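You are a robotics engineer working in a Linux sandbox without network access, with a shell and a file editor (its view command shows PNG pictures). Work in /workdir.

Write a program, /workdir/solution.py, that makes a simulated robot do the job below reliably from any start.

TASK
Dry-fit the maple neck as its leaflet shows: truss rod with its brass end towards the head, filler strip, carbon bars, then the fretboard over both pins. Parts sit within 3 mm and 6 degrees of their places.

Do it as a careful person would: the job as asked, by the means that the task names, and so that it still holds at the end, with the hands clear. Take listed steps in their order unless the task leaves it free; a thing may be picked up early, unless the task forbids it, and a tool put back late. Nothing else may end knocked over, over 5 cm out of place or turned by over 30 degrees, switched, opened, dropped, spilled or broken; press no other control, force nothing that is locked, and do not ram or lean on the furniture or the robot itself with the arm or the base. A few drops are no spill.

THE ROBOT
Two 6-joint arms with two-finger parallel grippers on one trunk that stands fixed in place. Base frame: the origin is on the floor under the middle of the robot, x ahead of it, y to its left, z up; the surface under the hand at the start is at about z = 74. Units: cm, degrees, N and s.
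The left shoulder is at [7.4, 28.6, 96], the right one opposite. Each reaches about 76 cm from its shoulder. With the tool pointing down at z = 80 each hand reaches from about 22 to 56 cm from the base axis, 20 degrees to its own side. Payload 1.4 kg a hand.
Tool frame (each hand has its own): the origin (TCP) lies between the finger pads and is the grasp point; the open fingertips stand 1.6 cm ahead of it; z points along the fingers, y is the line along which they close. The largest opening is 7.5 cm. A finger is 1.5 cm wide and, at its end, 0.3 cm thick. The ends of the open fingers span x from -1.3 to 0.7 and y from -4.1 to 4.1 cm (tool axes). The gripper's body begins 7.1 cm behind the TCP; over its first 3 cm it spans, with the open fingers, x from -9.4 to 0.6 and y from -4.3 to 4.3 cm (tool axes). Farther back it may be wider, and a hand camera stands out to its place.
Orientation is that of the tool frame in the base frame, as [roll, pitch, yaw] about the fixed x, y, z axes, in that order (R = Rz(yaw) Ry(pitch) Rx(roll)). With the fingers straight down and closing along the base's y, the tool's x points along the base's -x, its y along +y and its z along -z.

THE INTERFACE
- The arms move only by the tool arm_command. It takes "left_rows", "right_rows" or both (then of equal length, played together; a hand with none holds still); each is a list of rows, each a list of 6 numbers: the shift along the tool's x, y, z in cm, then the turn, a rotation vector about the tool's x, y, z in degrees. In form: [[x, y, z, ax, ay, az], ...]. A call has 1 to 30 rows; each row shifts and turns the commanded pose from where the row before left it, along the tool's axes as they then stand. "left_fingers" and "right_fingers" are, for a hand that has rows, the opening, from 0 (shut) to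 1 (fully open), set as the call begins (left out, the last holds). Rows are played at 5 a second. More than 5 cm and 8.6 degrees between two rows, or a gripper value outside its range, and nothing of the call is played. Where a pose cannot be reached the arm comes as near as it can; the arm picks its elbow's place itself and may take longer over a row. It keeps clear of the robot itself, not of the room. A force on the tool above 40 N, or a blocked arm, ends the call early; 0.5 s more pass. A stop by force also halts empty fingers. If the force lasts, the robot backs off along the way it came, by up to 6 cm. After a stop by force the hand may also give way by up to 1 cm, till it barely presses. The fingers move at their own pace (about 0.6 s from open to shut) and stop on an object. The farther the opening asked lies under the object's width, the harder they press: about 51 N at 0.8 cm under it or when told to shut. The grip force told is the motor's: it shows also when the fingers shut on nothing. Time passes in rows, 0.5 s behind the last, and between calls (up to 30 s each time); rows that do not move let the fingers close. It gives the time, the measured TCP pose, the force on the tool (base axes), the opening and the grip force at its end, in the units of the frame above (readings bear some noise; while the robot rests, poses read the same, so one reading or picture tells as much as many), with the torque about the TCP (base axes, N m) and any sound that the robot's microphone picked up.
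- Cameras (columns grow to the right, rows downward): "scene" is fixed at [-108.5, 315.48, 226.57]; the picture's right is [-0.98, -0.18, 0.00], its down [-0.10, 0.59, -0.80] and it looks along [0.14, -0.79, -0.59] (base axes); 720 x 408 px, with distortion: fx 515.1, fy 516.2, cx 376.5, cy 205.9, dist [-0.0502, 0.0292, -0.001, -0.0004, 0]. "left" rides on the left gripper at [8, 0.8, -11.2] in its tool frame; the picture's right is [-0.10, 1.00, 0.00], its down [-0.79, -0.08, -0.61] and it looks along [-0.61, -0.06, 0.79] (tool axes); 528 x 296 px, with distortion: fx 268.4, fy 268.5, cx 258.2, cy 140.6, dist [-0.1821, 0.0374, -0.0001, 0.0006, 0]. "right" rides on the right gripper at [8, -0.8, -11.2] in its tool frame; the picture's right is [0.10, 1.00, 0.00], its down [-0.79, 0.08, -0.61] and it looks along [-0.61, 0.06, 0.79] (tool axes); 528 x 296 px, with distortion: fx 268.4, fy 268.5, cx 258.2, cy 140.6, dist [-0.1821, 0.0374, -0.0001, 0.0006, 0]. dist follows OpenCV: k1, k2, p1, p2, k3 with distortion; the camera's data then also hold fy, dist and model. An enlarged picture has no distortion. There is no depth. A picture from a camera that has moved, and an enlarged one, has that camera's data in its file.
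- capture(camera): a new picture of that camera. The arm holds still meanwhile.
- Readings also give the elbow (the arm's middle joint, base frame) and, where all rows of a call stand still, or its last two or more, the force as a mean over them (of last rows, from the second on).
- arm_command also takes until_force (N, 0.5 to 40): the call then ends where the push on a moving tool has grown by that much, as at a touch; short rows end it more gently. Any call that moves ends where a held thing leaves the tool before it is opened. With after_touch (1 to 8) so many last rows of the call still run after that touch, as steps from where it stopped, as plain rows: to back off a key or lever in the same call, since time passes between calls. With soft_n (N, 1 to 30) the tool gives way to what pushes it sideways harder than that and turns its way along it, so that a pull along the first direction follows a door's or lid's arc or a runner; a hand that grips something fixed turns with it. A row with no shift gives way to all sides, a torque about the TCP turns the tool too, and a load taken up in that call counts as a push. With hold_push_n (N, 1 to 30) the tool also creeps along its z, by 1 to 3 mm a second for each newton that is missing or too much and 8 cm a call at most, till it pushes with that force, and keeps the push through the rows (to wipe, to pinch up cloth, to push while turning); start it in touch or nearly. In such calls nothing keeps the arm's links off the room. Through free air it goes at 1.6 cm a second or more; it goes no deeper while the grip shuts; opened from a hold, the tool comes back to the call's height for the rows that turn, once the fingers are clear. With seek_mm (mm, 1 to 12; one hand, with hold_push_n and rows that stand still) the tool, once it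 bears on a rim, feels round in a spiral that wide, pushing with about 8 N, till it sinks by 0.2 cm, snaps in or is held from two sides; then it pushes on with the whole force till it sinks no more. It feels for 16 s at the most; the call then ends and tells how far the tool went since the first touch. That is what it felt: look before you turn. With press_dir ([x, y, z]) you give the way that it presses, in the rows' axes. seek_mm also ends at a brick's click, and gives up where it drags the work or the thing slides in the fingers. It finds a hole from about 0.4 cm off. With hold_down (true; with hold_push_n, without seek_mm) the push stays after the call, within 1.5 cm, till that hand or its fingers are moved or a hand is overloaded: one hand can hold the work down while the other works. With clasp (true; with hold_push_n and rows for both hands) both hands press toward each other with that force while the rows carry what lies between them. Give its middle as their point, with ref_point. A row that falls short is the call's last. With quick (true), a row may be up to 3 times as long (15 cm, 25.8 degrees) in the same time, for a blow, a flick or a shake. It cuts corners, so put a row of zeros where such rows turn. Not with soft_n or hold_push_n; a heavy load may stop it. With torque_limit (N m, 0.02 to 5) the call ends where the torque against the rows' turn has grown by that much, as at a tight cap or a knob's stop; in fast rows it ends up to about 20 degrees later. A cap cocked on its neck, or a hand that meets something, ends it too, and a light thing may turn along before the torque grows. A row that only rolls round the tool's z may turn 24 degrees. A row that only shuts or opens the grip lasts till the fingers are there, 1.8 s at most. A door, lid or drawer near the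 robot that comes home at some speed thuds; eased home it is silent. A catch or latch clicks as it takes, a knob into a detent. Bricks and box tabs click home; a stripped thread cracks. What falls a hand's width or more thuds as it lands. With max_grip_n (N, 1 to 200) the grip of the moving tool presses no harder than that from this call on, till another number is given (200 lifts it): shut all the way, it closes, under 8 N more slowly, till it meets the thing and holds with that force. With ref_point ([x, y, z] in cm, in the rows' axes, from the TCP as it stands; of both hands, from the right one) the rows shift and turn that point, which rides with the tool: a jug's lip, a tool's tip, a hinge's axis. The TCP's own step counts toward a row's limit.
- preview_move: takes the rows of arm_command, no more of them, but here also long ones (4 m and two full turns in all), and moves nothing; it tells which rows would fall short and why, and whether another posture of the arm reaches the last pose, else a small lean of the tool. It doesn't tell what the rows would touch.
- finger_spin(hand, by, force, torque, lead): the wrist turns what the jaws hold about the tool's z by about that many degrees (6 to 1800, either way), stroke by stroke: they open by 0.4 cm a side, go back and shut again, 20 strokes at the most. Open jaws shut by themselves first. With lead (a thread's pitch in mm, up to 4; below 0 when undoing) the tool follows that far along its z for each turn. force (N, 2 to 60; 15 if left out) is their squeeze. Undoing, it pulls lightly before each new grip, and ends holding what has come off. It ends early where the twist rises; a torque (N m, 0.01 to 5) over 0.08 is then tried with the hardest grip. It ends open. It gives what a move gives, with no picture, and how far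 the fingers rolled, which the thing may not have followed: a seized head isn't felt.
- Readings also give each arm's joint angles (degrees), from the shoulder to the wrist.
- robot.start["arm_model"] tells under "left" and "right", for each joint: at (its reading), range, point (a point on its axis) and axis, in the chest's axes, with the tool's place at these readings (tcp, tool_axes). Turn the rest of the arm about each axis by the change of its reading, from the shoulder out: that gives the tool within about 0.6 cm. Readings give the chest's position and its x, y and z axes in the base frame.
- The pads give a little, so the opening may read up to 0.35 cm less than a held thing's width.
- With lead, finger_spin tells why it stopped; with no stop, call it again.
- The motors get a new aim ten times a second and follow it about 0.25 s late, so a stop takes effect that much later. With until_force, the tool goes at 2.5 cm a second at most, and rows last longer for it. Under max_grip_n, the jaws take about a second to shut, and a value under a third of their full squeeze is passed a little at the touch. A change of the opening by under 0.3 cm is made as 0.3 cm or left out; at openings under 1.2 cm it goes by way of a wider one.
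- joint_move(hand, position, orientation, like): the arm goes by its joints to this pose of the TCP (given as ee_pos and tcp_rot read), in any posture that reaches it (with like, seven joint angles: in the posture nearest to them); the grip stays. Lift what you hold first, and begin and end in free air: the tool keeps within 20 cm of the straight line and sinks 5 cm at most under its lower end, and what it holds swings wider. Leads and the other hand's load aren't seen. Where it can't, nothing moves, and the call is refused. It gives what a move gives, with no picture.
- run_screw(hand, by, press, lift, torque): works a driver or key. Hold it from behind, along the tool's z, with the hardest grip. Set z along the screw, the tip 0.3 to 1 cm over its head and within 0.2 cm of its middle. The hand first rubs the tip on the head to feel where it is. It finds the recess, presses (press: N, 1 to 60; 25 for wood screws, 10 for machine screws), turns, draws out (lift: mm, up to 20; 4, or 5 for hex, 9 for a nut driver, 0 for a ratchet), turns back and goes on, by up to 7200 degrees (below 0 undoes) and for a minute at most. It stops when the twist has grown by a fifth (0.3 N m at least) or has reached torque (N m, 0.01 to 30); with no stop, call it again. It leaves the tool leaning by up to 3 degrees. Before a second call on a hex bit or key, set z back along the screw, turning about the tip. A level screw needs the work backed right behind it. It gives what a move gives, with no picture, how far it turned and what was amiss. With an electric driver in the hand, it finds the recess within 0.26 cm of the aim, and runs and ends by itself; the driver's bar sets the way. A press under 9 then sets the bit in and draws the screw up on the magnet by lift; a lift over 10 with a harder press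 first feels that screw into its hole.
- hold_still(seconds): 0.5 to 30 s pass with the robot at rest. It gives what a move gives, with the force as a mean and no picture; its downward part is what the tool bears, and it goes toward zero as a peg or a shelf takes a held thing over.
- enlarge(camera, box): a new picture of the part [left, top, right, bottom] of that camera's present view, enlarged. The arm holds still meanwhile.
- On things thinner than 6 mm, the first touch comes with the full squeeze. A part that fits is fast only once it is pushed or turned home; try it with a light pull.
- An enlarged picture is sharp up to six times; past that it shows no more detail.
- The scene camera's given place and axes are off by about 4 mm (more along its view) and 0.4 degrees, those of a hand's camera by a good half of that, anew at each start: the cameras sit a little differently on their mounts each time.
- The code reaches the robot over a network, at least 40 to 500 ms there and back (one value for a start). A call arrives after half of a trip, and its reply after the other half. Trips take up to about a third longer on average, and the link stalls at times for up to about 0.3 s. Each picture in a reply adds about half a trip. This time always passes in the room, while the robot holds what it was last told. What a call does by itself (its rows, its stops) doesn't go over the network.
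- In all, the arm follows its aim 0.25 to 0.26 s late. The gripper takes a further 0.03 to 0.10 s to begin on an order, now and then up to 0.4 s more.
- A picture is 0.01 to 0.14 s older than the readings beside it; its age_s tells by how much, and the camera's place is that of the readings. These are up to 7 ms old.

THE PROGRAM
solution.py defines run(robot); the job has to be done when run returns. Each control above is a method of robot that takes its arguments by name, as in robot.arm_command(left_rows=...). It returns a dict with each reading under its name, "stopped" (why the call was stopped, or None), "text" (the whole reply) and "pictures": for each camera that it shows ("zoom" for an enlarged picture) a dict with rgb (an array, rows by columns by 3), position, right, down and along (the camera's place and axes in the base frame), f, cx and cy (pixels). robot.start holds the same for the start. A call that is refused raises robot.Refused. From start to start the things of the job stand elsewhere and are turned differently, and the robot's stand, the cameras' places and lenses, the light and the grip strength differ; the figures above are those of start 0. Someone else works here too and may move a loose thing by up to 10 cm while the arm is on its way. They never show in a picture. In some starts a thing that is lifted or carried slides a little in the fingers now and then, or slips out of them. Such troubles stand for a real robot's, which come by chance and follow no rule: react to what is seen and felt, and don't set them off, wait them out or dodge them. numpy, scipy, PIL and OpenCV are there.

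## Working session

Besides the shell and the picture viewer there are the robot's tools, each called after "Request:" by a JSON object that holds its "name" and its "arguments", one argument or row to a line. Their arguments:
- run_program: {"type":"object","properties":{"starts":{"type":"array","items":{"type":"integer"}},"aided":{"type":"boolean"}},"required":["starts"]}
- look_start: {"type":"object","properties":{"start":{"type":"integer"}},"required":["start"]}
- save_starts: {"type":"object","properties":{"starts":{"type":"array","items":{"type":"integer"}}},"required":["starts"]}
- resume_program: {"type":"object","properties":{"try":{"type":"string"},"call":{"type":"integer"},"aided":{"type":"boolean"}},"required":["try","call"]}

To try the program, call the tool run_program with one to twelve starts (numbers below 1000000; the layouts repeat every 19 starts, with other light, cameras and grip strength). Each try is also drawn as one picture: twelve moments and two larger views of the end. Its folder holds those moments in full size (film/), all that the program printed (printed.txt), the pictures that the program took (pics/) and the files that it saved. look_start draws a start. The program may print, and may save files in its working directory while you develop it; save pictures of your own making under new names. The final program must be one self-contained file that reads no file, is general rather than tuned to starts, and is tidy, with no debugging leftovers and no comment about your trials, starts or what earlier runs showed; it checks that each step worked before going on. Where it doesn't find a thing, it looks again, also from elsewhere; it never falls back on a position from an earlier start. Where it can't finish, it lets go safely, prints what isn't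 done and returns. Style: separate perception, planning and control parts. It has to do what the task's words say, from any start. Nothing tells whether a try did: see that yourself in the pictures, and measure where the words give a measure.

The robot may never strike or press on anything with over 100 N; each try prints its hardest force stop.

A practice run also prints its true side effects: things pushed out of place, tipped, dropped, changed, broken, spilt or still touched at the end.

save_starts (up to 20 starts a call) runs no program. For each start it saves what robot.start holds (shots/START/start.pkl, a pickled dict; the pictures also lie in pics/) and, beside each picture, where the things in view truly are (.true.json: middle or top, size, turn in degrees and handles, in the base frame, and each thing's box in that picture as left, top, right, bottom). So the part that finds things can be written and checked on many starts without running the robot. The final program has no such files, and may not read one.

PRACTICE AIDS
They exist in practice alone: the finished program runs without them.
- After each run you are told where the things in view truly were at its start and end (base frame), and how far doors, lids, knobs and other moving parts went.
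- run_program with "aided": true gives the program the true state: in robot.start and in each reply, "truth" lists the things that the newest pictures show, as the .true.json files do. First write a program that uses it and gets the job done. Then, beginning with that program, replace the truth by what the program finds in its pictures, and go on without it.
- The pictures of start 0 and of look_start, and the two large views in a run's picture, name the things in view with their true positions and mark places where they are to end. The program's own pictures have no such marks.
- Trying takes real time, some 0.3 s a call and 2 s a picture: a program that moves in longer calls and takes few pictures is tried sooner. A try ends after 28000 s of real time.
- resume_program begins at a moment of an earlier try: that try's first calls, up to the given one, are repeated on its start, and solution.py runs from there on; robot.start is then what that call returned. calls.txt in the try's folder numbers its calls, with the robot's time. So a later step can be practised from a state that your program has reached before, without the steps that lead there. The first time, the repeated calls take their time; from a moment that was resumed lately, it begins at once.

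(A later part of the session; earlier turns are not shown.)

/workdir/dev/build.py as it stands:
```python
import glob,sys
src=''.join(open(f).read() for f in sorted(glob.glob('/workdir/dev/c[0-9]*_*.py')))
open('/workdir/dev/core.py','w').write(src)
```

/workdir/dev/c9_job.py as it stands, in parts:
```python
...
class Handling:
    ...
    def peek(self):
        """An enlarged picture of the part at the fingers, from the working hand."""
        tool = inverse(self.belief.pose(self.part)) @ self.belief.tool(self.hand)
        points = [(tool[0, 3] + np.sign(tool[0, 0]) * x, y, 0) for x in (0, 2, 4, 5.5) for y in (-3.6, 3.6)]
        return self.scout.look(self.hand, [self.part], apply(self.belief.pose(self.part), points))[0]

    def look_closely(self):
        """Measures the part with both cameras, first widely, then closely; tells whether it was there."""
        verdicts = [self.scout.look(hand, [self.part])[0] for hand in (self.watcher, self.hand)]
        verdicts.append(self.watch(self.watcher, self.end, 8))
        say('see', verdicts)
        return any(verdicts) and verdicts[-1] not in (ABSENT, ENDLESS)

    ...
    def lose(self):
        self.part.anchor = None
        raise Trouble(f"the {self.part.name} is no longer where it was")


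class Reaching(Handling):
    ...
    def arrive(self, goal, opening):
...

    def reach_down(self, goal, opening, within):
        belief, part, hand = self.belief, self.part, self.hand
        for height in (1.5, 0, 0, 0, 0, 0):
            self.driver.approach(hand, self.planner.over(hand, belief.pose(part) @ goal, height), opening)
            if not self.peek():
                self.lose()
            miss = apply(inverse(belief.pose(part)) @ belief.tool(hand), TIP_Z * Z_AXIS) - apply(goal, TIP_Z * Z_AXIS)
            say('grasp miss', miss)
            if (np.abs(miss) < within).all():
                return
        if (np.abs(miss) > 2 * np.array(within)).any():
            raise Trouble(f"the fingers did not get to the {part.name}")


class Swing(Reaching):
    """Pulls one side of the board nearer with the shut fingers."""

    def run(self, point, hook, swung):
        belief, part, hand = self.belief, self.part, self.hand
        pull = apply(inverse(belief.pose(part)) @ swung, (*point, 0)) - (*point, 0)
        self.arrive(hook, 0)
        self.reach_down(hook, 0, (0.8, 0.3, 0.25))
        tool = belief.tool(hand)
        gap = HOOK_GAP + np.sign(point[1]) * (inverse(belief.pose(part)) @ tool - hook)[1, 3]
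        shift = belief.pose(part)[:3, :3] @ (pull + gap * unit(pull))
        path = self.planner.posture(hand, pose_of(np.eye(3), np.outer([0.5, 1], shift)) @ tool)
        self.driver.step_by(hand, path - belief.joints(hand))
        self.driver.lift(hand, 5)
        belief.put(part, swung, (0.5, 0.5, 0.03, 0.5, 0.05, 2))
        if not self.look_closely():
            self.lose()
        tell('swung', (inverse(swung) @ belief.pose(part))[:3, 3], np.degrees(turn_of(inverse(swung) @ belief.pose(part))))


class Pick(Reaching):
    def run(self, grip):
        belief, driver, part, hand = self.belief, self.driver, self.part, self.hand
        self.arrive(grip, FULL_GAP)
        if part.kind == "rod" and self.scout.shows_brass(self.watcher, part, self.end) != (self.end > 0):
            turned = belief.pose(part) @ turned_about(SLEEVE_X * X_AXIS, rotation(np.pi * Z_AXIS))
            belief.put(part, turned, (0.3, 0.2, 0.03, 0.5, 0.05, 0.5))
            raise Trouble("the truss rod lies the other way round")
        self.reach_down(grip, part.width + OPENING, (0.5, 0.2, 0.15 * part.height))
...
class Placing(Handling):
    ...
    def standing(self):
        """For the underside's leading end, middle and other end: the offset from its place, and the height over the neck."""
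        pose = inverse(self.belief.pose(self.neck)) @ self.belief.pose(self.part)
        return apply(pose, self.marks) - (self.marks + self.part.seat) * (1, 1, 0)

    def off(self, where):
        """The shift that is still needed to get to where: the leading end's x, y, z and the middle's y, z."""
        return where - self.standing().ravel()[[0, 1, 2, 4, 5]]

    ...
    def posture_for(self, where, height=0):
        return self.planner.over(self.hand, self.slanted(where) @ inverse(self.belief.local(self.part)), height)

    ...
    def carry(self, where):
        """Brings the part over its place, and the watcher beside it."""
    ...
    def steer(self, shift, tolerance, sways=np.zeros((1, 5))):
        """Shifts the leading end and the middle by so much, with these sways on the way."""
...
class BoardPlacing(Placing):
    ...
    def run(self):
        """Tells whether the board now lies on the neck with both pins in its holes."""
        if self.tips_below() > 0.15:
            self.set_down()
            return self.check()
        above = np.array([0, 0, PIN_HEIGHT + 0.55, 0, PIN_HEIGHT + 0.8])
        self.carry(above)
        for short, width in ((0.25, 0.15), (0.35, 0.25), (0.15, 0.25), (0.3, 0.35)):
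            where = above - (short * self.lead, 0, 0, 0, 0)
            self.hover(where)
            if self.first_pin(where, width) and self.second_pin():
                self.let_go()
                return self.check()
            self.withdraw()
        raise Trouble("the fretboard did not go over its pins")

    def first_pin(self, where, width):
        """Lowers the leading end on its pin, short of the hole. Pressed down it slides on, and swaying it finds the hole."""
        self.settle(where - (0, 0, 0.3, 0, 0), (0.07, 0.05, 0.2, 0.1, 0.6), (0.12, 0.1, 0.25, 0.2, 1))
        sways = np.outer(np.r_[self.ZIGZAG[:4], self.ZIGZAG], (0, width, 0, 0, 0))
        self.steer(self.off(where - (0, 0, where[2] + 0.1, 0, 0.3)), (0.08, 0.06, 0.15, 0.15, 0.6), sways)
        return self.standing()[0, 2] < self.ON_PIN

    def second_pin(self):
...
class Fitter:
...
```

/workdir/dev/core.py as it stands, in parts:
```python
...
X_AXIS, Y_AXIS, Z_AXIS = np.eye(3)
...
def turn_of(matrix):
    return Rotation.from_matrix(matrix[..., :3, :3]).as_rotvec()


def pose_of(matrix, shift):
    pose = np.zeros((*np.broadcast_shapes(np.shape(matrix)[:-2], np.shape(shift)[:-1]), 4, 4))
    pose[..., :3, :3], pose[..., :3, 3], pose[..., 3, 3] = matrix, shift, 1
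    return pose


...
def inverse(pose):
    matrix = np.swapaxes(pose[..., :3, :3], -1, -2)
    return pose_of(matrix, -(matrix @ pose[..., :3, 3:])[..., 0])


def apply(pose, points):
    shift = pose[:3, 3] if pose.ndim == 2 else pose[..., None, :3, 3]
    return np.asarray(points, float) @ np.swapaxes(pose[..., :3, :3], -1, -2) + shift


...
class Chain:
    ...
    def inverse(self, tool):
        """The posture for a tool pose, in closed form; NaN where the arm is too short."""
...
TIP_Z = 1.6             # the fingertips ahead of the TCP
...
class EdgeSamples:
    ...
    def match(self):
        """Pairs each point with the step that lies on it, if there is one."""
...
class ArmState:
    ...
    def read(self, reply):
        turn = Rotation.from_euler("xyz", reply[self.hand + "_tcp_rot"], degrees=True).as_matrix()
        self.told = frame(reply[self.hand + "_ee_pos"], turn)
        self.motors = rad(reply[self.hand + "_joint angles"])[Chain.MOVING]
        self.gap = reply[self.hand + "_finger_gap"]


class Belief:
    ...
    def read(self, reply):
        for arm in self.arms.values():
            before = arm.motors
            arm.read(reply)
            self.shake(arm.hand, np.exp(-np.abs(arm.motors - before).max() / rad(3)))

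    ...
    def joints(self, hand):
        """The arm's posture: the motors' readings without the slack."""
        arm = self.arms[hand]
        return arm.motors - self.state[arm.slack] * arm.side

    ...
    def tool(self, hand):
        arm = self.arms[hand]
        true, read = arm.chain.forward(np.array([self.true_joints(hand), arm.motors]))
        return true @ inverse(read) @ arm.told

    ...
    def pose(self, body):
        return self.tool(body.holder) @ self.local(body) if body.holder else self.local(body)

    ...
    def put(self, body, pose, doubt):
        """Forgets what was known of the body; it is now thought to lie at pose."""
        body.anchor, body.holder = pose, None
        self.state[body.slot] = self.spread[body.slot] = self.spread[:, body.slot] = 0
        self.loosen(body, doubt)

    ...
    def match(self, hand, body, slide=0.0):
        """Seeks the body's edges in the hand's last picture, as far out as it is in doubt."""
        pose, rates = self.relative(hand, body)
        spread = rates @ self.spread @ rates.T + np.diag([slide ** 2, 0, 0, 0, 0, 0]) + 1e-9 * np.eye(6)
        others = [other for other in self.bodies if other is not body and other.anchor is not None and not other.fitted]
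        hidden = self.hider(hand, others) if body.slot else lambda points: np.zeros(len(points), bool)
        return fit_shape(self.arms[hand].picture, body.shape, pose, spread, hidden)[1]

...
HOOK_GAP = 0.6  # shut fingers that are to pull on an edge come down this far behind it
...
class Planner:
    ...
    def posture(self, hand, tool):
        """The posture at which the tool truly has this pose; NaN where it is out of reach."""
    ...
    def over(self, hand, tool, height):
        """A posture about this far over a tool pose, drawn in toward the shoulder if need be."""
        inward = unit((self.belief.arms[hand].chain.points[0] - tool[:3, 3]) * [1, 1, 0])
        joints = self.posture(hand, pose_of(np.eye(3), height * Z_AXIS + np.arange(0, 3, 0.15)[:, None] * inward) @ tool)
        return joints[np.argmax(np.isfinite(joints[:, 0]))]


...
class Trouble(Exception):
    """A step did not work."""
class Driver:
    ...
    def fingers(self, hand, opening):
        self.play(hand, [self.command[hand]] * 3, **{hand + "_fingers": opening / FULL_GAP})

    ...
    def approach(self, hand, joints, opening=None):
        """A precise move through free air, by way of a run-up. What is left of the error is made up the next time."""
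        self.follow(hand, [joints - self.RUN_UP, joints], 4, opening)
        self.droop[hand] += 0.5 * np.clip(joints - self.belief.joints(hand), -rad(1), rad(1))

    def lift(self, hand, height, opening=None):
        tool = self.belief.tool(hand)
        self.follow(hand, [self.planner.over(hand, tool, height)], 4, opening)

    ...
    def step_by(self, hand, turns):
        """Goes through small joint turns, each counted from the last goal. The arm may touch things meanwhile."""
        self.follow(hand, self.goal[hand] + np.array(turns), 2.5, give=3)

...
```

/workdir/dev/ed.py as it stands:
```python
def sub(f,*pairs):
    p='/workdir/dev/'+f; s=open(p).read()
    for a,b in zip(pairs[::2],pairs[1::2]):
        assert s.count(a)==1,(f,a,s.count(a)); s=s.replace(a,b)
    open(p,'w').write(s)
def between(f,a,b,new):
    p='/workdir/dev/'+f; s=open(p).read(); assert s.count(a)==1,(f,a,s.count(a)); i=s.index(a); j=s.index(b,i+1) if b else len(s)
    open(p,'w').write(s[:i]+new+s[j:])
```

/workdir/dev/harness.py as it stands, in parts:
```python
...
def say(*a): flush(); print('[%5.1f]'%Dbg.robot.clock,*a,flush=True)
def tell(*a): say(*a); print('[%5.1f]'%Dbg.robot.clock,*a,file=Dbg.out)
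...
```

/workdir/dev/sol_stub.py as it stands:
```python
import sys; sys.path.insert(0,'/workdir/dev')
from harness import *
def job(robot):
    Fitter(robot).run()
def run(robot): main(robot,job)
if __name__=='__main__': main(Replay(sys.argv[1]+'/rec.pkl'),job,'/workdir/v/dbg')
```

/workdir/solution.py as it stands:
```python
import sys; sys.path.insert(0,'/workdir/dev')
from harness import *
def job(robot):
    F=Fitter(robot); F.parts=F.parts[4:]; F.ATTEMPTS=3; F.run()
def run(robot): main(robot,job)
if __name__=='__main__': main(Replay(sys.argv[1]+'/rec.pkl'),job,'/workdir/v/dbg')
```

```bash
cd /workdir && grep -v "pic " runs/018_start11/log.txt | cut -c1-200 | sed -n 18,140p
```

```text
[ 42.1] swung [-0.08 -0.07  0.04] [0.17 0.02 0.75]
[ 42.1] fretboard right [58.34 -6.3  75.83] grip [ 0.27 -0.    1.04] [ 0. 45.  0.]
   go r 52s #32 [58.5 -7.2 83.3] dq [   4.5   11.7  -25.3   14.7  -44.7 -160.4] eq [ 0.1 -0.2  0.4  0.1 -0.2  0. ] e [-0.21  0.11 -0.04] F [1.4, -0.2, 0.6] gap 7.5
   go l 53s #33 [56.5 14.9 86.5] dq [-0.5  2.3 -4.   1.9 -0.6 -0.7] eq [ 0.  -0.1  0.3 -0.3  0.3  0.1] e [-0.02  0.06 -0.04] F [-5.9, 0.2, 0.8] gap 7.5
[ 53.4] see [3, 3, 3]
   go r 57s #37 [58.9 -7.2 78.8] dq [-0.   3.1  4.2 -8.2  0.5  0.2] eq [ 0.   0.1 -0.1 -0.  -0.1 -0. ] e [ 0.03  0.03 -0.02] F [1.2, -0.2, 1.1] gap 6.81
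[ 57.2] grasp miss [-0.07  0.06  1.56]
   go r 60s #39 [58.9 -7.  77.4] dq [ 0.1  1.3  0.9 -2.2  0.1  0.1] eq [ 0.1 -0.7  1.  -0.8  0.   0.1] e [-0.01  0.1   0.2 ] F [0.2, -0.7, 1.5] gap 6.81
[ 60.3] grasp miss [-0.21  0.03  0.26]
   go r 64s #41 [58.8 -7.2 76.9] dq [-0.1  0.7 -1.   0.8 -0.1 -0.1] eq [-0.   0.7 -0.7  0.4 -0.1 -0. ] e [-0.04  0.01 -0.32] F [-3.0, -1.4, 1.6] gap 6.81
[ 63.9] grasp miss [-0.1  -0.01 -0.26]
   go r 68s #43 [58.8 -7.1 77. ] dq [ 0.  -0.8  0.8 -0.4  0.2 -0.1] eq [ 0.1 -0.   0.6 -0.6  0.2  0.4] e [-0.08 -0.   -0.26] F [-2.4, -0.9, 0.1] gap 6.81
[ 67.8] grasp miss [-0.15 -0.08 -0.24]
   go r 72s #45 [58.9 -7.2 77.4] dq [-0.1  0.  -0.6  0.6 -0.2 -0.4] eq [-0.1  0.3 -0.9  0.9 -0.2 -0.5] e [ 0.07 -0.08  0.15] F [-2.4, 0.1, 1.9] gap 6.81
[ 71.6] grasp miss [-0.06  0.09  0.24]
   go r 75s #47 [58.9 -7.1 77.4] dq [ 0.1 -0.3  1.  -1.   0.2  0.5] eq [-0.  -0.  -0.2  0.2  0.   0.3] e [-0.01 -0.03  0.07] F [-1.1, -0.7, 1.2] gap 6.81
[ 75.3] grasp miss [-0.13  0.05  0.17]
[ 77.1] gap 5.17
   go r 81s #51 [58.5 -7.4 81.9] dq [ 0.1 -3.5 -7.1 10.6 -0.1  0.1] eq [-0.   1.5 -0.1  0.6  0.8 -0.1] e [-0.43 -0.32 -1.56] F [1.4, -0.6, -3.6] gap 5.17
[ 80.8] see [3, 3, 3]
[ 80.8] fretboard in hand 5.17 [-0.12  0.01  0.1 ] [ 0.36 -0.06 -0.53]
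   go l 86s #56 [29.3 27.2 97.2] dq [-11.  -45.   34.8  36.6  -0.6   4. ] eq [ 0.1 -0.3 -0.2 -0.  -0.3  0.4] e [ 0.08 -0.18  0.2 ] F [3.0, -0.8, 1.1] gap 7.5
   go r 88s #57 [48.7 -0.4 83.5] dq [ 11.  -21.3  35.5 -19.6   1.6   6.9] eq [ 0.   0.6  0.5  0.6  0.7 -0.1] e [-0.46 -0.4  -0.98] F [-2.1, -0.2, -2.3] gap 5.17
   go l 91s #58 [44.2 22.  92.8] dq [  5.6  20.9 -14.  -22.5  -1.   -9.4] eq [-0.  -0.1  0.4  0.1 -0.  -0. ] e [-0.25  0.05 -0.17] F [-4.1, 2.3, -0.7] gap 7.5
[ 90.6] see [3, 3, 3]
   go r 94s #62 [49.  -0.6 80.5] dq [-0.1  2.2  3.  -7.2 -0.6 -0.1] eq [-0.3  0.   0.8  0.   0.3 -0.1] e [-0.22 -0.46 -0.48] F [1.7, -0.5, 1.3] gap 5.17
[ 94.5] hover WW [ 0.67 -0.09  0.88  0.66 -0.17  1.16  0.65 -0.26  1.44]
   go r 98s #65 [48.9 -0.2 80.5] dq [ 0.5  0.1 -0.9 -0.   0.4  0.2] eq [-0.  -0.2  1.  -0.5  0.2 -0. ] e [-0.22 -0.22 -0.33] F [-3.1, -1.8, 0.3] gap 5.17
[ 98.5] see [3, 3, 3]
[ 98.5] hover WW [ 0.37 -0.14  0.94  0.37 -0.14  1.13  0.37 -0.15  1.33]
   go r 102s #73 [49.  -0.1 80.4] dq [ 0.2  0.2 -1.   0.   0.1  0.1] eq [-0.1  0.1  0.6 -0.  -0.1  0.1] e [-0.28 -0.2  -0.39] F [-4.9, -2.9, 0.6] gap 5.17
[102.1] first_pin/settle WW [ 0.13 -0.18  1.04  0.13 -0.14  1.11  0.14 -0.09  1.18]
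   go r 104s #76 [49.4 -0.3 80.4] dq [ 0.1 -0.1 -0.6 -0.   0.5 -0.2] eq [ 0.   0.5 -0.   0.2 -0.3 -0. ] e [-0.26  0.01 -0.44] F [-4.4, -1.8, -0.3] gap 5.17
[104.4] first_pin/settle WW [0.11 0.01 0.95 0.12 0.11 1.04 0.13 0.21 1.13]
   go r 107s #79 [49.2 -0.3 80.4] dq [-0.1 -0.5  0.   0.1  0.3  0.3] eq [ 0.1  0.5 -0.   0.1 -0.5  0. ] e [-0.28  0.13 -0.4 ] F [-1.4, -0.4, -0.7] gap 5.17
[106.8] first_pin/settle WW [ 0.16 -0.02  0.91  0.16 -0.02  1.    0.16 -0.03  1.08]
   go r 116s #83 [48.9  0.1 80.1] dq [ 0.5 -0.5  0.   0.2  2.6 -0.3] eq [ 0.2  0.5  0.1 -0.3 -0.8  0.2] e [-0.33  0.3  -0.38] F [-0.6, -0.6, 0.3] gap 5.17
[116.2] first_pin WW [-0.07 -0.26  0.5  -0.07 -0.17  0.78 -0.06 -0.08  1.07]
   go r 119s #86 [48.9  0.3 82.1] dq [ 0.1 -2.1 -2.3  4.5 -0.1  0.1] eq [ 0.2  0.7 -0.1 -0.4  0.2  0.1] e [-0.06  0.09 -0.6 ] F [3.0, -0.5, -3.8] gap 5.17
[119.3] withdraw WW [-0.15 -0.24  1.88 -0.16 -0.24  2.55 -0.17 -0.24  3.23]
   go r 123s #89 [49.1 -0.2 80.8] dq [-0.9  0.8  1.8 -2.8 -1.2 -0.6] eq [ 0.1  0.4 -0.7  1.   0.3 -0.3] e [-0.1  -0.05 -0.18] F [0.6, -1.0, 0.3] gap 5.17
[122.7] hover WW [ 0.35 -0.13  1.    0.35 -0.04  1.44  0.36  0.05  1.88]
   go r 125s #92 [49.  -0.1 80.5] dq [-0.  -0.4  0.7 -1.2  0.   0.6] eq [ 0.1  0.3  0.4 -0.4 -0.   0.1] e [-0.23  0.02 -0.45] F [2.3, 0.3, -0.5] gap 5.17
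[124.6] first_pin/settle WW [ 0.26 -0.03  0.92  0.25 -0.09  1.08  0.25 -0.14  1.24]
   go r 136s #96 [49.   0.2 80.2] dq [ 0.5 -0.3 -0.4  0.6  2.2 -0.5] eq [ 0.3  0.4  0.4 -0.8 -0.4  0.4] e [-0.32  0.29 -0.46] F [-2.2, -1.8, -0.1] gap 5.17
[135.7] first_pin WW [-0.07 -0.27  0.59 -0.07 -0.19  0.91 -0.07 -0.11  1.23]
   go r 139s #99 [48.8  0.4 82.3] dq [ 0.1 -2.2 -2.4  4.6 -0.1  0.1] eq [ 0.1  0.9 -0.5  0.3  0.   0.2] e [-0.13  0.06 -0.54] F [2.6, 1.4, -3.4] gap 5.17
[138.7] withdraw WW [-0.14 -0.3   2.13 -0.14 -0.3   2.75 -0.15 -0.31  3.38]
   go r 142s #102 [49.1  0.1 80.9] dq [-0.7  1.4  1.1 -2.9 -1.  -0.4] eq [ 0.2  0.2 -0.4  0.5  0.2  0. ] e [-0.06  0.08 -0.05] F [0.6, 0.8, -0.4] gap 5.17
[142.3] hover WW [0.03 0.04 1.1  0.03 0.07 1.45 0.03 0.1  1.79]
   go r 154s #106 [48.9  0.2 80. ] dq [ 0.1  0.5  0.4 -0.7  0.8 -0. ] eq [ 0.1 -0.   0.9 -1.2 -0.5  0.3] e [-0.17  0.18 -0.23] F [-0.5, -0.1, -0.2] gap 5.17
[153.6] first_pin WW [-0.12 -0.21  0.47 -0.12 -0.18  0.67 -0.12 -0.15  0.87]
   go r 157s #109 [48.7  0.3 81.9] dq [ 0.1 -2.2 -2.3  4.5 -0.   0.1] eq [-0.   0.8  0.   0.1 -0.2  0.1] e [-0.27 -0.08 -0.7 ] F [0.2, 0.3, -3.4] gap 5.17
[156.6] withdraw WW [-0.09 -0.47  1.94 -0.09 -0.48  2.37 -0.1  -0.49  2.81]
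   go r 160s #112 [49.  -0.1 80.8] dq [-0.5  0.7  1.2 -2.7 -0.  -0.8] eq [ 0.  -0.1  0.8 -0.6 -0.1  0.2] e [-0.18 -0.05 -0.24] F [-1.9, -1.1, -0.1] gap 5.17
[160.0] hover WW [ 0.22 -0.06  1.22  0.22 -0.05  1.39  0.23 -0.04  1.57]
   go r 162s #115 [49.  -0.1 80.6] dq [ 0.1  0.1 -0.8  0.7  0.8 -0.3] eq [-0.  -0.1  0.8 -0.3 -0.4 -0.1] e [-0.31 -0.07 -0.24] F [-2.1, -1.1, -0.4] gap 5.17
[162.2] first_pin/settle WW [ 0.23 -0.32  1.14  0.24 -0.14  1.27  0.25  0.05  1.41]
   go r 164s #118 [49.  -0.  80.6] dq [ 0.1  0.1 -0.8  0.   1.1  0.5] eq [ 0.1 -0.1  0.7 -0.2 -0.8 -0.2] e [-0.39  0.12 -0.15] F [-3.5, -2.2, -0.5] gap 5.17
[164.4] first_pin/settle WW [ 0.15 -0.23  1.1   0.15 -0.12  1.25  0.16 -0.02  1.4 ]
   go r 166s #121 [49.1 -0.  80.6] dq [-0.1  0.1 -0.7  0.2  1.3  0.3] eq [ 0.1 -0.1  0.8 -0.8 -1.1  0.3] e [-0.36  0.29 -0.1 ] F [1.5, -0.9, -0.3] gap 5.17
[166.5] first_pin/settle WW [ 0.17  0.14  1.03  0.16  0.05  1.21  0.15 -0.05  1.39]
   go r 169s #124 [49.4 -0.3 80.6] dq [-0.2  0.1 -0.8  1.2  1.2 -0.8] eq [ 0.1 -0.   0.8 -1.1 -1.1  0.1] e [-0.27  0.32 -0.16] F [-2.7, -0.1, 0.7] gap 5.17
[168.7] first_pin/settle WW [0.22 0.09 0.96 0.22 0.11 1.19 0.22 0.13 1.42]
   go r 182s #128 [49.1 -0.  80.3] dq [ 0.6  0.  -0.8  1.5  3.2 -0.1] eq [ 0.1  0.2  0.4 -0.9 -1.2  0.3] e [-0.21  0.38 -0.15] F [2.2, -0.2, 0.2] gap 5.17
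[182.3] first_pin WW [ 0.33  0.2   0.66  0.31 -0.01  0.82  0.29 -0.22  0.99]
   go r 185s #131 [48.9  0.3 82.6] dq [ 0.1 -2.1 -2.4  4.6 -0.1  0.1] eq [ 0.1  0.6 -0.4  0.1 -0.4  0.3] e [-0.13  0.18 -0.32] F [4.1, 2.5, -3.8] gap 5.17
[185.3] withdraw WW [-0.06 -0.13  3.04 -0.07 -0.26  3.01 -0.08 -0.38  2.97]
[185.3] TROUBLE the fretboard did not go over its pins
   go r 188s #134 [48.6  0.5 86.2] dq [ 0.1 -2.5 -4.9  7.6 -0.1  0.1] eq [ 0.1  0.1  0.7 -0.8 -0.2 -0. ] e [-0.14  0.08 -0.41] F [1.3, 0.6, -3.9] gap 5.17
   go r 190s #135 [49.   0.4 84.5] dq [-0.1  2.2 -0.3 -1.2  0.9 -0.6] eq [ 0.2 -0.4  0.6 -0.5  0.1  0.1] e [-0.13  0.08  0.05] F [-2.2, -1.1, 0.5] gap 5.17
   go l 191s #136 [44.4 22.5 92.7] dq [-0.4 -0.6  0.8 -0.5 -0.   0.1] eq [-0.2  0.2  0.1  0.1 -0.2 -0.4] e [-0.06  0.11 -0.18] F [4.6, -1.8, 1.2] gap 7.5
[191.1] see [3, 3, 3]
   go r 195s #140 [49.1  0.2 80.9] dq [-0.4  3.   3.1 -5.8 -0.4 -0.3] eq [ 0.   0.1 -0.2  0.2 -0.2 -0.1] e [-0.05  0.05 -0.03] F [-0.4, -1.1, 0.0] gap 5.17
[194.6] hover WW [ 0.04 -0.06  1.35  0.05  0.02  1.44  0.06  0.11  1.52]
   go r 197s #143 [49.   0.1 80.7] dq [ 0.1 -0.1  0.2  0.1  1.1  0.1] eq [ 0.   0.1  0.1 -0.2 -0.4  0.2] e [-0.09  0.08 -0.13] F [-3.2, -2.0, 0.4] gap 5.17
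[196.8] first_pin/settle WW [ 0.27  0.08  0.71  0.25 -0.1   1.16  0.23 -0.28  1.62]
   go r 206s #147 [49.   0.3 80.3] dq [ 0.6 -0.1 -0.1  0.2  2.3 -0.7] eq [ 0.1  0.2  0.6 -1.3 -0.9  0.1] e [-0.09  0.3  -0.32] F [-3.7, -0.9, -0.6] gap 5.17
[206.2] first_pin WW [ 0.03 -0.08  0.25  0.03  0.03  0.79  0.04  0.14  1.34]
   go r 214s #151 [49.3 -0.  79.9] dq [-0.7  1.1 -0.6  0.4 -1.   0. ] eq [ 0.1 -0.3  0.4 -0.7 -0.4  0.2] e [-0.05  0.23  0.14] F [-1.8, 0.5, 0.6] gap 5.17
[214.4] second_pin WW [ 0.06 -0.02  0.16  0.06  0.03  0.36  0.06  0.08  0.56]
   go r 225s #155 [49.2  0.  79.6] dq [-0.4  1.  -0.4  0.2 -0.4 -0.1] eq [ 0.2 -0.5  0.2 -0.3 -0.5  0.3] e [-0.09  0.3   0.39] F [4.9, 2.4, 1.1] gap 5.17
[225.0] second_pin WW [ 0.06 -0.01  0.13  0.06 -0.02  0.09  0.06 -0.04  0.05]
   go r 230s #159 [49.1  0.6 86. ] dq [ 0.  -4.9 -5.3 10.1 -0.   0. ] eq [ 0.2  0.1 -0.7 -0.3 -0.5  0.6] e [0.17 0.42 0.33] F [8.8, 2.5, -0.9] gap 7.18
[232.3] see [3, 3, 3]
   go r 237s #164 [ 45.7 -23.   88.3] dq [-20.  -29.8  40.6 -14.   25.3  36.2] eq [-0.  -0.5 -0.2 -0.4 -0.4 -0. ] e [0.31 0.13 0.48] F [3.7, 0.8, 0.5] gap 7.47
[237.2] left True [ 0.05 -0.01  0.11  0.05 -0.    0.07  0.06  0.01  0.03]
   go l 240s #167 [29.5 27.5 97. ] dq [ -5.3 -20.4  13.7  22.6   1.3   9.3] eq [-0.4  0.1 -0.2 -0.4 -0.1 -0.1] e [0.27 0.1  0.01] F [2.2, -0.5, 0.9] gap 7.5
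   go r 243s #168 [ 28.3 -28.4  97.5] dq [ -5.1 -19.2   0.2  45.    9.7  22.8] eq [-0.5 -1.3  0.3 -0.9 -0.5 -0.2] e [ 0.22 -0.07  0.27] F [2.3, 0.3, 0.7] gap 7.47
```

```bash
cd /workdir/dev && cat > /tmp/e1.py <<'EOF'
from ed import *
between('c9_job.py','    def reach_down(self, goal','class Pick(Reaching)','''    def reach_down(self, goal, opening, within):
        """The joints stick, so each try ends a little elsewhere; the later ones are judged more mildly."""
        belief, part, hand = self.belief, self.part, self.hand
        for height, mildness in zip([1.5] + [0] * 7, np.linspace(0.85, 2, 8)):
            self.driver.approach(hand, self.planner.over(hand, belief.pose(part) @ goal, height), opening)
            if not self.peek():
                self.lose()
            miss = apply(inverse(belief.pose(part)) @ belief.tool(hand), TIP_Z * Z_AXIS) - apply(goal, TIP_Z * Z_AXIS)
            say('grasp miss', miss)
            if (np.abs(miss) < mildness * np.array(within)).all():
                return
        raise Trouble(f"the fingers did not get to the {part.name}")


class Swing(Reaching):
    """Pulls one side of the board nearer with the shut fingers."""

    def run(self, point, hook, swung):
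        belief, part, hand, far = self.belief, self.part, self.hand, np.sign(point[1])
        self.arrive(hook, 0)
        self.reach_down(hook, 0, (0.8, 0.3, 0.25))
        gap = HOOK_GAP + far * (inverse(belief.pose(part)) @ belief.tool(hand) - hook)[1, 3]
        for gap in (gap, 0.1, 0.1):
            pull = far * (point[1] - apply(inverse(belief.pose(part)) @ swung, (*point, 0))[1])
            if pull < 0.3:
                break
            shifts = np.outer([0.5, 1], -far * (pull + gap) * belief.pose(part)[:3, 1])
            path = self.planner.posture(hand, pose_of(np.eye(3), shifts) @ belief.tool(hand))
            self.driver.step_by(hand, path - belief.joints(hand))
            belief.put(part, swung, (0.5, 0.5, 0.03, 0.5, 0.05, 2))
            if not self.look_closely():
                self.lose()
            tell('swung', pull, (inverse(swung) @ belief.pose(part))[:3, 3], np.degrees(turn_of(inverse(swung) @ belief.pose(part))))
        self.driver.lift(hand, 5)


''')
sub('c9_job.py','''        self.steer(self.off(where - (0, 0, where[2] + 0.1, 0, 0.3)), (0.08, 0.06, 0.15, 0.15, 0.6), sways)
        return self.standing()[0, 2] < self.ON_PIN
''','''        shift = self.off(where - (0, 0, where[2] + 0.1, 0, 0.3))
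        for _ in range(3):
            self.steer(shift, (0.08, 0.06, 0.15, 0.15, 0.6), sways)
            if self.standing()[0, 2] < self.ON_PIN:
                return True
            shift = self.off(where * (0, 0, 0, 0, 0.8)) * (1, 1, 0, 1, 1) - (0, 0, 0.15, 0, 0)
        return False
''',
'''        self.carry(above)
''','''        self.carry(above)
        self.driver.approach(self.hand, self.posture_for(above, 1.2))  # the arm learns how far the load draws it down
''')
EOF
PYTHONPATH=.:$PYTHONPATH python3 /tmp/e1.py && python3 build.py
cat > final.py <<'EOF'
"""Builds the self-contained solution: python3 dev/final.py [out]"""
import glob,re,sys,ast
src=''.join(open(f).read() for f in sorted(glob.glob('/workdir/dev/c[0-9]*_*.py')))
lines=[l for l in src.split('\n') if not re.match(r'\s*(say|tell)\(',l)]
src='\n'.join(lines)
assert not re.search(r'\b(say|tell|caller)\(',src)
ast.parse(src)
open(sys.argv[1] if len(sys.argv)>1 else '/workdir/solution.py','w').write(src)
print(len(lines),'lines; longest',max(map(len,lines)))
EOF
cat >> c9_job.py <<'EOF'


def run(robot):
    try:
        Fitter(robot).run()
    except Trouble as trouble:
        print("Not done:", trouble)
EOF
python3 build.py; python3 final.py /tmp/sol_final.py; grep -n "def run" harness.py sol_stub.py; cp sol_stub.py ../solution.py; python3 -c "import core"
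```

```text
1893 lines; longest 138
sol_stub.py:5:def run(robot): main(robot,job)
```

Request:
{"name": "run_program", "arguments": {
  "starts": [19,20,21,22,23,24,25,26,27,28,29,30],
  "aided": true
}}

```text
start 19: the program ran to its end; ended at 445 s after 300 calls; force stops 0; side effects: none; picture: runs/019_start19/film.png
truly, at the start (base frame, cm): truss rod middle [30.7, -10.5, 75.7], turned -96.0 degrees; mahogany filler strip middle [24.7, -9.8, 75.5], turned -96.0 degrees; carbon bar middle [27.7, -10.3, 75.7], turned -96.0 degrees; carbon bar middle [33.6, -11.7, 75.7], turned -96.0 degrees; slotted fretboard middle [56.1, 0.8, 75.5], turned -87.0 degrees; strip rest middle [29.2, -10.0, 74.7], turned -96.0 degrees; fretboard rest middle [56.1, 0.8, 74.6], turned -87.0 degrees; tuner bushing middle [26.5, 35.5, 75.6], turned -5.0 degrees; tuner bushing middle [26.5, 38.7, 75.6], turned -22.0 degrees; tuner bushing middle [26.5, 41.9, 75.6], turned -39.0 degrees
truly, at the end (base frame, cm): slotted fretboard middle [44.0, 0.0, 77.7], turned -90.0 degrees; bushing block middle [26.5, 43.5, 74.8], turned -90.0 degrees; strip rest middle [28.8, -10.1, 74.7], turned -95.0 degrees; fretboard rest middle [56.1, 0.7, 74.6], turned -87.0 degrees
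 -0.01  0.38  0.47  0.07  1.34]
[160.6] sink ss [-0.25 -0.14 -0.34 -0.26 -0.13  0.33 -0.27 -0.11  1.01]
[163.4] sink ss [ 0.38 -0.15 -0.53  0.36  0.04  0.31  0.34  0.24  1.15]
[166.4] sink ss [-0.05 -0.09 -0.39 -0.06 -0.05  0.13 -0.07 -0.02  0.66]
[169.3] sink sW [-0.13 -0.05 -0.25 -0.13  0.05 -0.42 -0.13  0.15 -0.6 ]
[182.2] flush [True, True]
[189.8] first carbon bar right [28.49 -9.47 76.13] grip [ 0.35 -0.    1.28] [ 0. 15.  0.]
[216.0] first carbon bar in hand 0.38 [ 0.08 -0.02  0.05] [-0.24 -0.05  0.06]
[227.9] hover sW [ 0.61 -0.22  0.26  0.61 -0.17  0.73  0.6  -0.11  1.2 ]
[230.3] enter/settle sW [ 0.47  0.02  0.32  0.46 -0.03  0.76  0.46 -0.08  1.19]
[238.2] enter sW [ 0.4   0.05 -0.19  0.39  0.05  0.49  0.38  0.05  1.17]
[241.6] withdraw sW [0.23 0.08 2.13 0.22 0.1  2.87 0.2  0.11 3.61]
[245.4] hover sW [0.2  0.14 0.93 0.2  0.16 1.22 0.2  0.17 1.51]
[248.2] enter/settle sW [ 0.65 -0.35  0.17  0.63 -0.3   0.94  0.62 -0.26  1.71]
[251.0] enter/settle sW [ 0.39  0.19  0.31  0.38  0.07  0.86  0.37 -0.05  1.41]
[253.6] enter/settle sW [ 0.53 -0.08  0.19  0.52 -0.06  0.85  0.51 -0.04  1.51]
[263.9] enter sW [ 0.44  0.06 -0.46  0.43  0.07  0.34  0.41  0.07  1.15]
[266.8] sink sW [-0.09  0.07 -0.46 -0.1  -0.01  0.07 -0.11 -0.09  0.6 ]
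[269.6] sink ss [-0.1   0.08 -0.73 -0.1  -0.01 -0.66 -0.1  -0.1  -0.59]
[282.5] flush [True, True]
[290.3] second carbon bar right [ 34.34 -10.66  76.14] grip [ 0.21 -0.    1.26] [ 0. 10.  0.]
[314.9] second carbon bar in hand 0.38 [-0.04 -0.01  0.17] [0.72 0.12 0.12]
[326.6] hover sW [ 0.39 -0.02  0.72  0.39  0.01  1.08  0.38  0.05  1.45]
[334.4] enter ss [ 0.53  0.01 -0.66  0.52 -0.04 -0.06  0.51 -0.09  0.54]
[337.2] sink ss [-0.01 -0.03 -0.76 -0.02 -0.04 -0.29 -0.02 -0.05  0.17]
[340.0] sink ss [-0.11 -0.01 -0.72 -0.11 -0.03 -0.73 -0.11 -0.06 -0.75]
[352.7] flush [True, True]
[360.0] fretboard left [56.51  2.7  75.82] grip [-1.87 -0.    1.13] [  0. -35.   0.]
[384.4] fretboard in hand 5.2 [-0.08  0.   -0.05] [-0.27 -0.43  0.27]
[401.5] hover WW [-0.58 -0.09  0.74 -0.57 -0.12  1.21 -0.57 -0.14  1.68]
[403.9] first_pin/settle WW [-0.22 -0.04  0.9  -0.22 -0.03  1.25 -0.22 -0.02  1.6 ]
[413.8] first_pin WW [-0.03 -0.05  0.35 -0.03 -0.12  0.84 -0.03 -0.18  1.32]
[416.1] second_pin/settle WW [-0.04 -0.05  0.29 -0.03 -0.03  0.83 -0.02 -0.    1.36]
[425.0] second_pin WW [-0.02  0.02  0.11 -0.03  0.01  0.08 -0.03 -0.01  0.06]
[438.1] left True [-0.03  0.04  0.08 -0.03  0.02  0.07 -0.03 -0.    0.07]
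real 593 sim 444.4 at 03:26:50

start 20: the program ran to its end; ended at 523 s after 292 calls; force stops 0; side effects: none; picture: runs/019_start20/film.png
truly, at the start (base frame, cm): truss rod middle [31.2, -19.8, 75.7], turned -137.0 degrees; mahogany filler strip middle [27.1, -15.4, 75.5], turned -137.0 degrees; carbon bar middle [29.1, -17.7, 75.7], turned -137.0 degrees; carbon bar middle [32.6, -22.6, 75.7], turned -137.0 degrees; slotted fretboard middle [44.4, -41.7, 75.5], turned -135.0 degrees; fretboard rest middle [44.4, -41.7, 74.6], turned -135.0 degrees; strip rest middle [30.4, -18.5, 74.7], turned -137.0 degrees; tuner bushing middle [50.9, 6.4, 75.6], turned -50.0 degrees; neck leaflet middle [57.5, -50.6, 87.3], turned -134.0 degrees; tuner bushing middle [53.2, 8.6, 75.6], turned -67.0 degrees; tuner bushing middle [55.4, 10.9, 75.6], turned -84.0 degrees; bushing block middle [56.6, 12.0, 74.8], turned -135.0 degrees; tuner bushing middle [57.7, 13.2, 75.6], turned -101.0 degrees; slotted bone nut middle [60.3, 8.3, 74.5], turned -131.0 degrees; tuner bushing middle [60.0, 15.4, 75.6], turned -118.0 degrees; tuner bushing middle [62.2, 17.7, 75.6], turned -135.0 degrees
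truly, at the end (base frame, cm): slotted fretboard middle [38.1, -31.1, 77.7], turned -135.0 degrees; strip rest middle [30.4, -18.5, 74.7], turned -136.0 degrees; fretboard rest middle [44.5, -41.7, 74.6], turned -135.0 degrees; tuner bushing middle [50.9, 6.4, 75.6], turned -50.0 degrees; tuner bushing middle [53.2, 8.6, 75.6], turned -67.0 degrees; tuner bushing middle [55.4, 10.9, 75.6], turned -84.0 degrees; neck leaflet middle [57.5, -50.6, 87.3], turned -134.0 degrees; tuner bushing middle [57.7, 13.2, 75.6], turned -101.0 degrees; bushing block middle [56.6, 12.0, 74.8], turned -135.0 degrees; tuner bushing middle [60.0, 15.4, 75.6], turned -118.0 degrees; tuner bushing middle [62.2, 17.7, 75.6], turned -135.0 degrees
88 -0.06  0.84]
[ 98.7] sink sW [-0.16 -0.07 -0.64 -0.16 -0.02 -0.15 -0.17  0.02  0.33]
[101.8] sink sW [-0.16 -0.11 -0.68 -0.16 -0.01 -0.34 -0.17  0.09  0.01]
[104.7] sink sW [-0.16 -0.1  -0.66 -0.16 -0.02 -0.36 -0.16  0.07 -0.07]
[107.4] sink sW [-0.17 -0.08 -0.58 -0.17 -0.01 -0.36 -0.17  0.05 -0.15]
[120.7] flush [True, True]
[143.7] filler strip right [ 26.66 -15.72  75.79] grip [-0.32  0.    1.36] [ -0. -10.   0.]
[178.3] filler strip in hand 0.48 [ 0.06 -0.03 -0.05] [ 0.27 -0.04  0.09]
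[191.4] hover sW [ 0.41 -0.06  0.55  0.4  -0.02  0.97  0.4   0.03  1.38]
[201.9] enter ss [ 0.76  0.01 -0.56  0.74  0.1   0.2   0.73  0.18  0.96]
[205.1] sink ss [ 0.26  0.05 -0.5   0.25 -0.09  0.05  0.24 -0.23  0.61]
[208.1] sink ss [ 0.04  0.06 -0.47  0.04 -0.06 -0.01  0.03 -0.18  0.46]
[211.4] sink ss [-0.02 -0.07 -0.44 -0.03 -0.05 -0.14 -0.03 -0.04  0.15]
[224.6] flush [True, True]
[235.4] first carbon bar right [ 32.06 -22.89  76.16] grip [-0.05  0.    1.18] [0. 0. 0.]
[270.4] first carbon bar in hand 0.37 [ 0.16 -0.01 -0.03] [ 0.74 -0.46 -0.07]
[282.4] hover sW [ 0.77 -0.06  0.69  0.77 -0.01  1.04  0.77  0.03  1.39]
[292.2] enter ss [ 0.74 -0.01 -0.64  0.73 -0.02 -0.08  0.72 -0.02  0.49]
[295.4] sink ss [-0.1  -0.01 -0.73 -0.1  -0.04 -0.23 -0.11 -0.07  0.26]
[298.7] sink ss [-0.11 -0.02 -0.64 -0.11 -0.05 -0.44 -0.11 -0.07 -0.24]
[312.6] flush [True, True]
[321.8] second carbon bar right [ 28.58 -17.9   76.15] grip [-0.18  0.    1.22] [-0. -5.  0.]
[361.9] second carbon bar in hand 0.37 [ 0.17 -0.02 -0.1 ] [ 0.76 -0.2   0.13]
[374.3] hover sW [ 0.44 -0.    0.66  0.44  0.02  1.    0.43  0.04  1.34]
[384.5] enter ss [ 0.87 -0.03 -0.69  0.85 -0.01  0.05  0.84  0.01  0.79]
[387.7] sink ss [-0.14 -0.1  -0.62 -0.14 -0.05 -0.15 -0.15 -0.    0.31]
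[391.0] sink ss [-0.16 -0.15 -0.59 -0.17 -0.06 -0.38 -0.17  0.03 -0.16]
[405.5] flush [True, True]
[412.9] fretboard right [ 43.64 -42.18  75.82] grip [-1.    0.    1.08] [0. 0. 0.]
[439.1] fretboard in hand 5.24 [ 0.05 -0.01 -0.08] [ 0.12 -0.26  0.05]
[461.1] hover WW [ 0.36 -0.28  0.97  0.37 -0.15  1.31  0.37 -0.02  1.65]
[464.1] first_pin/settle WW [ 0.26 -0.03  0.84  0.25 -0.08  1.16  0.24 -0.14  1.48]
[476.3] first_pin WW [ 0.05 -0.07  0.44  0.06  0.04  0.59  0.07  0.16  0.74]
[488.8] first_pin WW [-0.01 -0.09  0.21 -0.01 -0.01  0.43 -0.    0.08  0.65]
[498.0] second_pin WW [ 0.04 -0.01  0.13  0.04 -0.    0.11  0.04  0.01  0.1 ]
[512.6] left True [0.05 0.02 0.07 0.05 0.01 0.06 0.05 0.   0.04]
real 665 sim 522.5 at 03:27:42

start 21: the program ran to its end; ended at 420 s after 345 calls; force stops 0; side effects: none; picture: runs/019_start21/film.png
truly, at the start (base frame, cm): truss rod middle [35.5, -12.4, 75.7], turned -91.0 degrees; mahogany filler strip middle [29.5, -12.2, 75.5], turned -91.0 degrees; carbon bar middle [32.5, -12.4, 75.7], turned -91.0 degrees; carbon bar middle [38.5, -13.2, 75.7], turned -91.0 degrees; slotted fretboard middle [59.7, -13.9, 75.5], turned -92.0 degrees; strip rest middle [34.0, -12.0, 74.7], turned -91.0 degrees; tuner bushing middle [31.5, 25.5, 75.6], turned -5.0 degrees; tuner bushing middle [31.5, 28.7, 75.6], turned -22.0 degrees; tuner bushing middle [31.5, 31.9, 75.6], turned -39.0 degrees; bushing block middle [31.5, 33.5, 74.8], turned -90.0 degrees; fretboard rest middle [59.7, -13.9, 74.6], turned -92.0 degrees; tuner bushing middle [31.5, 35.1, 75.6], turned -56.0 degrees; slotted bone nut middle [36.8, 33.5, 74.5], turned -86.0 degrees; tuner bushing middle [31.5, 38.3, 75.6], turned -73.0 degrees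; tuner bushing middle [31.5, 41.5, 75.6], turned -90.0 degrees
truly, at the end (base frame, cm): slotted fretboard middle [49.0, -10.1, 77.7], turned -90.0 degrees; bushing block middle [31.5, 33.5, 74.8], turned -90.0 degrees; strip rest middle [33.8, -12.0, 74.7], turned -90.0 degrees; gold tuner middle [33.6, 48.5, 76.0], turned -90.0 degrees; gold tuner middle [33.7, 59.8, 76.0], turned -78.0 degrees; fretboard rest middle [59.7, -13.9, 74.6], turned -92.0 degrees; gold tuner middle [33.6, 65.8, 76.0], turned -87.0 degrees
.02 -0.18  1.01]
[150.5] sink sW [-0.18  0.03 -0.1  -0.18  0.1  -0.07 -0.18  0.17 -0.04]
[152.1] sink sW [-0.11  0.06 -0.1  -0.11  0.06 -0.15 -0.11  0.07 -0.19]
[163.0] flush [True, True]
[169.3] first carbon bar right [ 32.72 -12.97  76.13] grip [ 0.08 -0.    1.23] [0. 5. 0.]
[193.4] first carbon bar in hand 0.36 [ 0.06 -0.01 -0.03] [ 1.3   0.08 -0.09]
[202.7] hover sW [ 0.5   0.15  0.14  0.49  0.02  0.7   0.48 -0.11  1.27]
[206.8] hover sW [ 0.54 -0.01  0.61  0.53  0.02  0.91  0.53  0.05  1.21]
[213.9] enter sW [ 0.53  0.13 -0.28  0.52  0.01  0.19  0.52 -0.11  0.65]
[215.9] sink sW [-0.02  0.18 -0.65 -0.02  0.02 -0.24 -0.03 -0.14  0.17]
[217.7] sink ss [-0.06  0.15 -0.98 -0.07  0.   -0.6  -0.07 -0.15 -0.21]
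[228.6] flush [True, True]
[234.9] second carbon bar right [ 38.68 -13.92  76.12] grip [-0.05  0.    1.18] [0. 0. 0.]
[259.3] second carbon bar in hand 0.36 [ 0.15 -0.01  0.04] [ 0.23  0.08 -0.13]
[266.8] hover sW [0.57 0.17 1.01 0.57 0.09 1.27 0.57 0.01 1.53]
[268.6] enter/settle sW [ 0.54 -0.3  -0.05  0.53 -0.27  0.51  0.52 -0.24  1.08]
[270.7] enter/settle sW [ 0.43 -0.01 -0.05  0.43 -0.01  0.17  0.42 -0.01  0.4 ]
[278.4] enter ss [ 0.74 -0.02 -0.65  0.73 -0.03  0.05  0.72 -0.04  0.74]
[280.6] sink ss [-0.09  0.01 -0.59 -0.1  -0.06 -0.01 -0.11 -0.14  0.57]
[282.6] sink sW [-0.09 -0.01 -0.44 -0.09 -0.03 -0.29 -0.09 -0.05 -0.13]
[293.6] flush [True, True]
[299.0] swing right [ 60.1  -14.81  75.8 ] [ 3.88 10.75 -1.58] [ 59.08 -14.72  75.8 ]
[317.0] swung 1.776064767905311 [0.02 0.25 0.02] [-0.09  0.02  1.28]
[319.1] swung 0.4474799213399714 [0.06 0.12 0.01] [-0.05  0.02  0.66]
[322.1] fretboard right [ 59.19 -14.8   75.82] grip [-0.24 -0.    1.14] [ 0. 25.  0.]
[347.7] fretboard in hand 5.2 [-0.06  0.01  0.05] [ 0.05  0.21 -0.17]
[362.8] hover WW [ 0.37  0.    0.69  0.36 -0.01  1.12  0.36 -0.02  1.54]
[366.4] hover WW [ 0.01  0.35  0.91  0.    0.21  1.17 -0.01  0.08  1.43]
[369.1] first_pin/settle WW [ 0.12 -0.18  0.68  0.13 -0.09  0.93  0.13 -0.    1.17]
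[370.6] first_pin/settle WW [ 0.15 -0.27  0.71  0.16 -0.13  0.85  0.17  0.01  1.  ]
[372.4] first_pin/settle WW [ 0.28  0.06  0.76  0.27 -0.04  0.86  0.26 -0.14  0.97]
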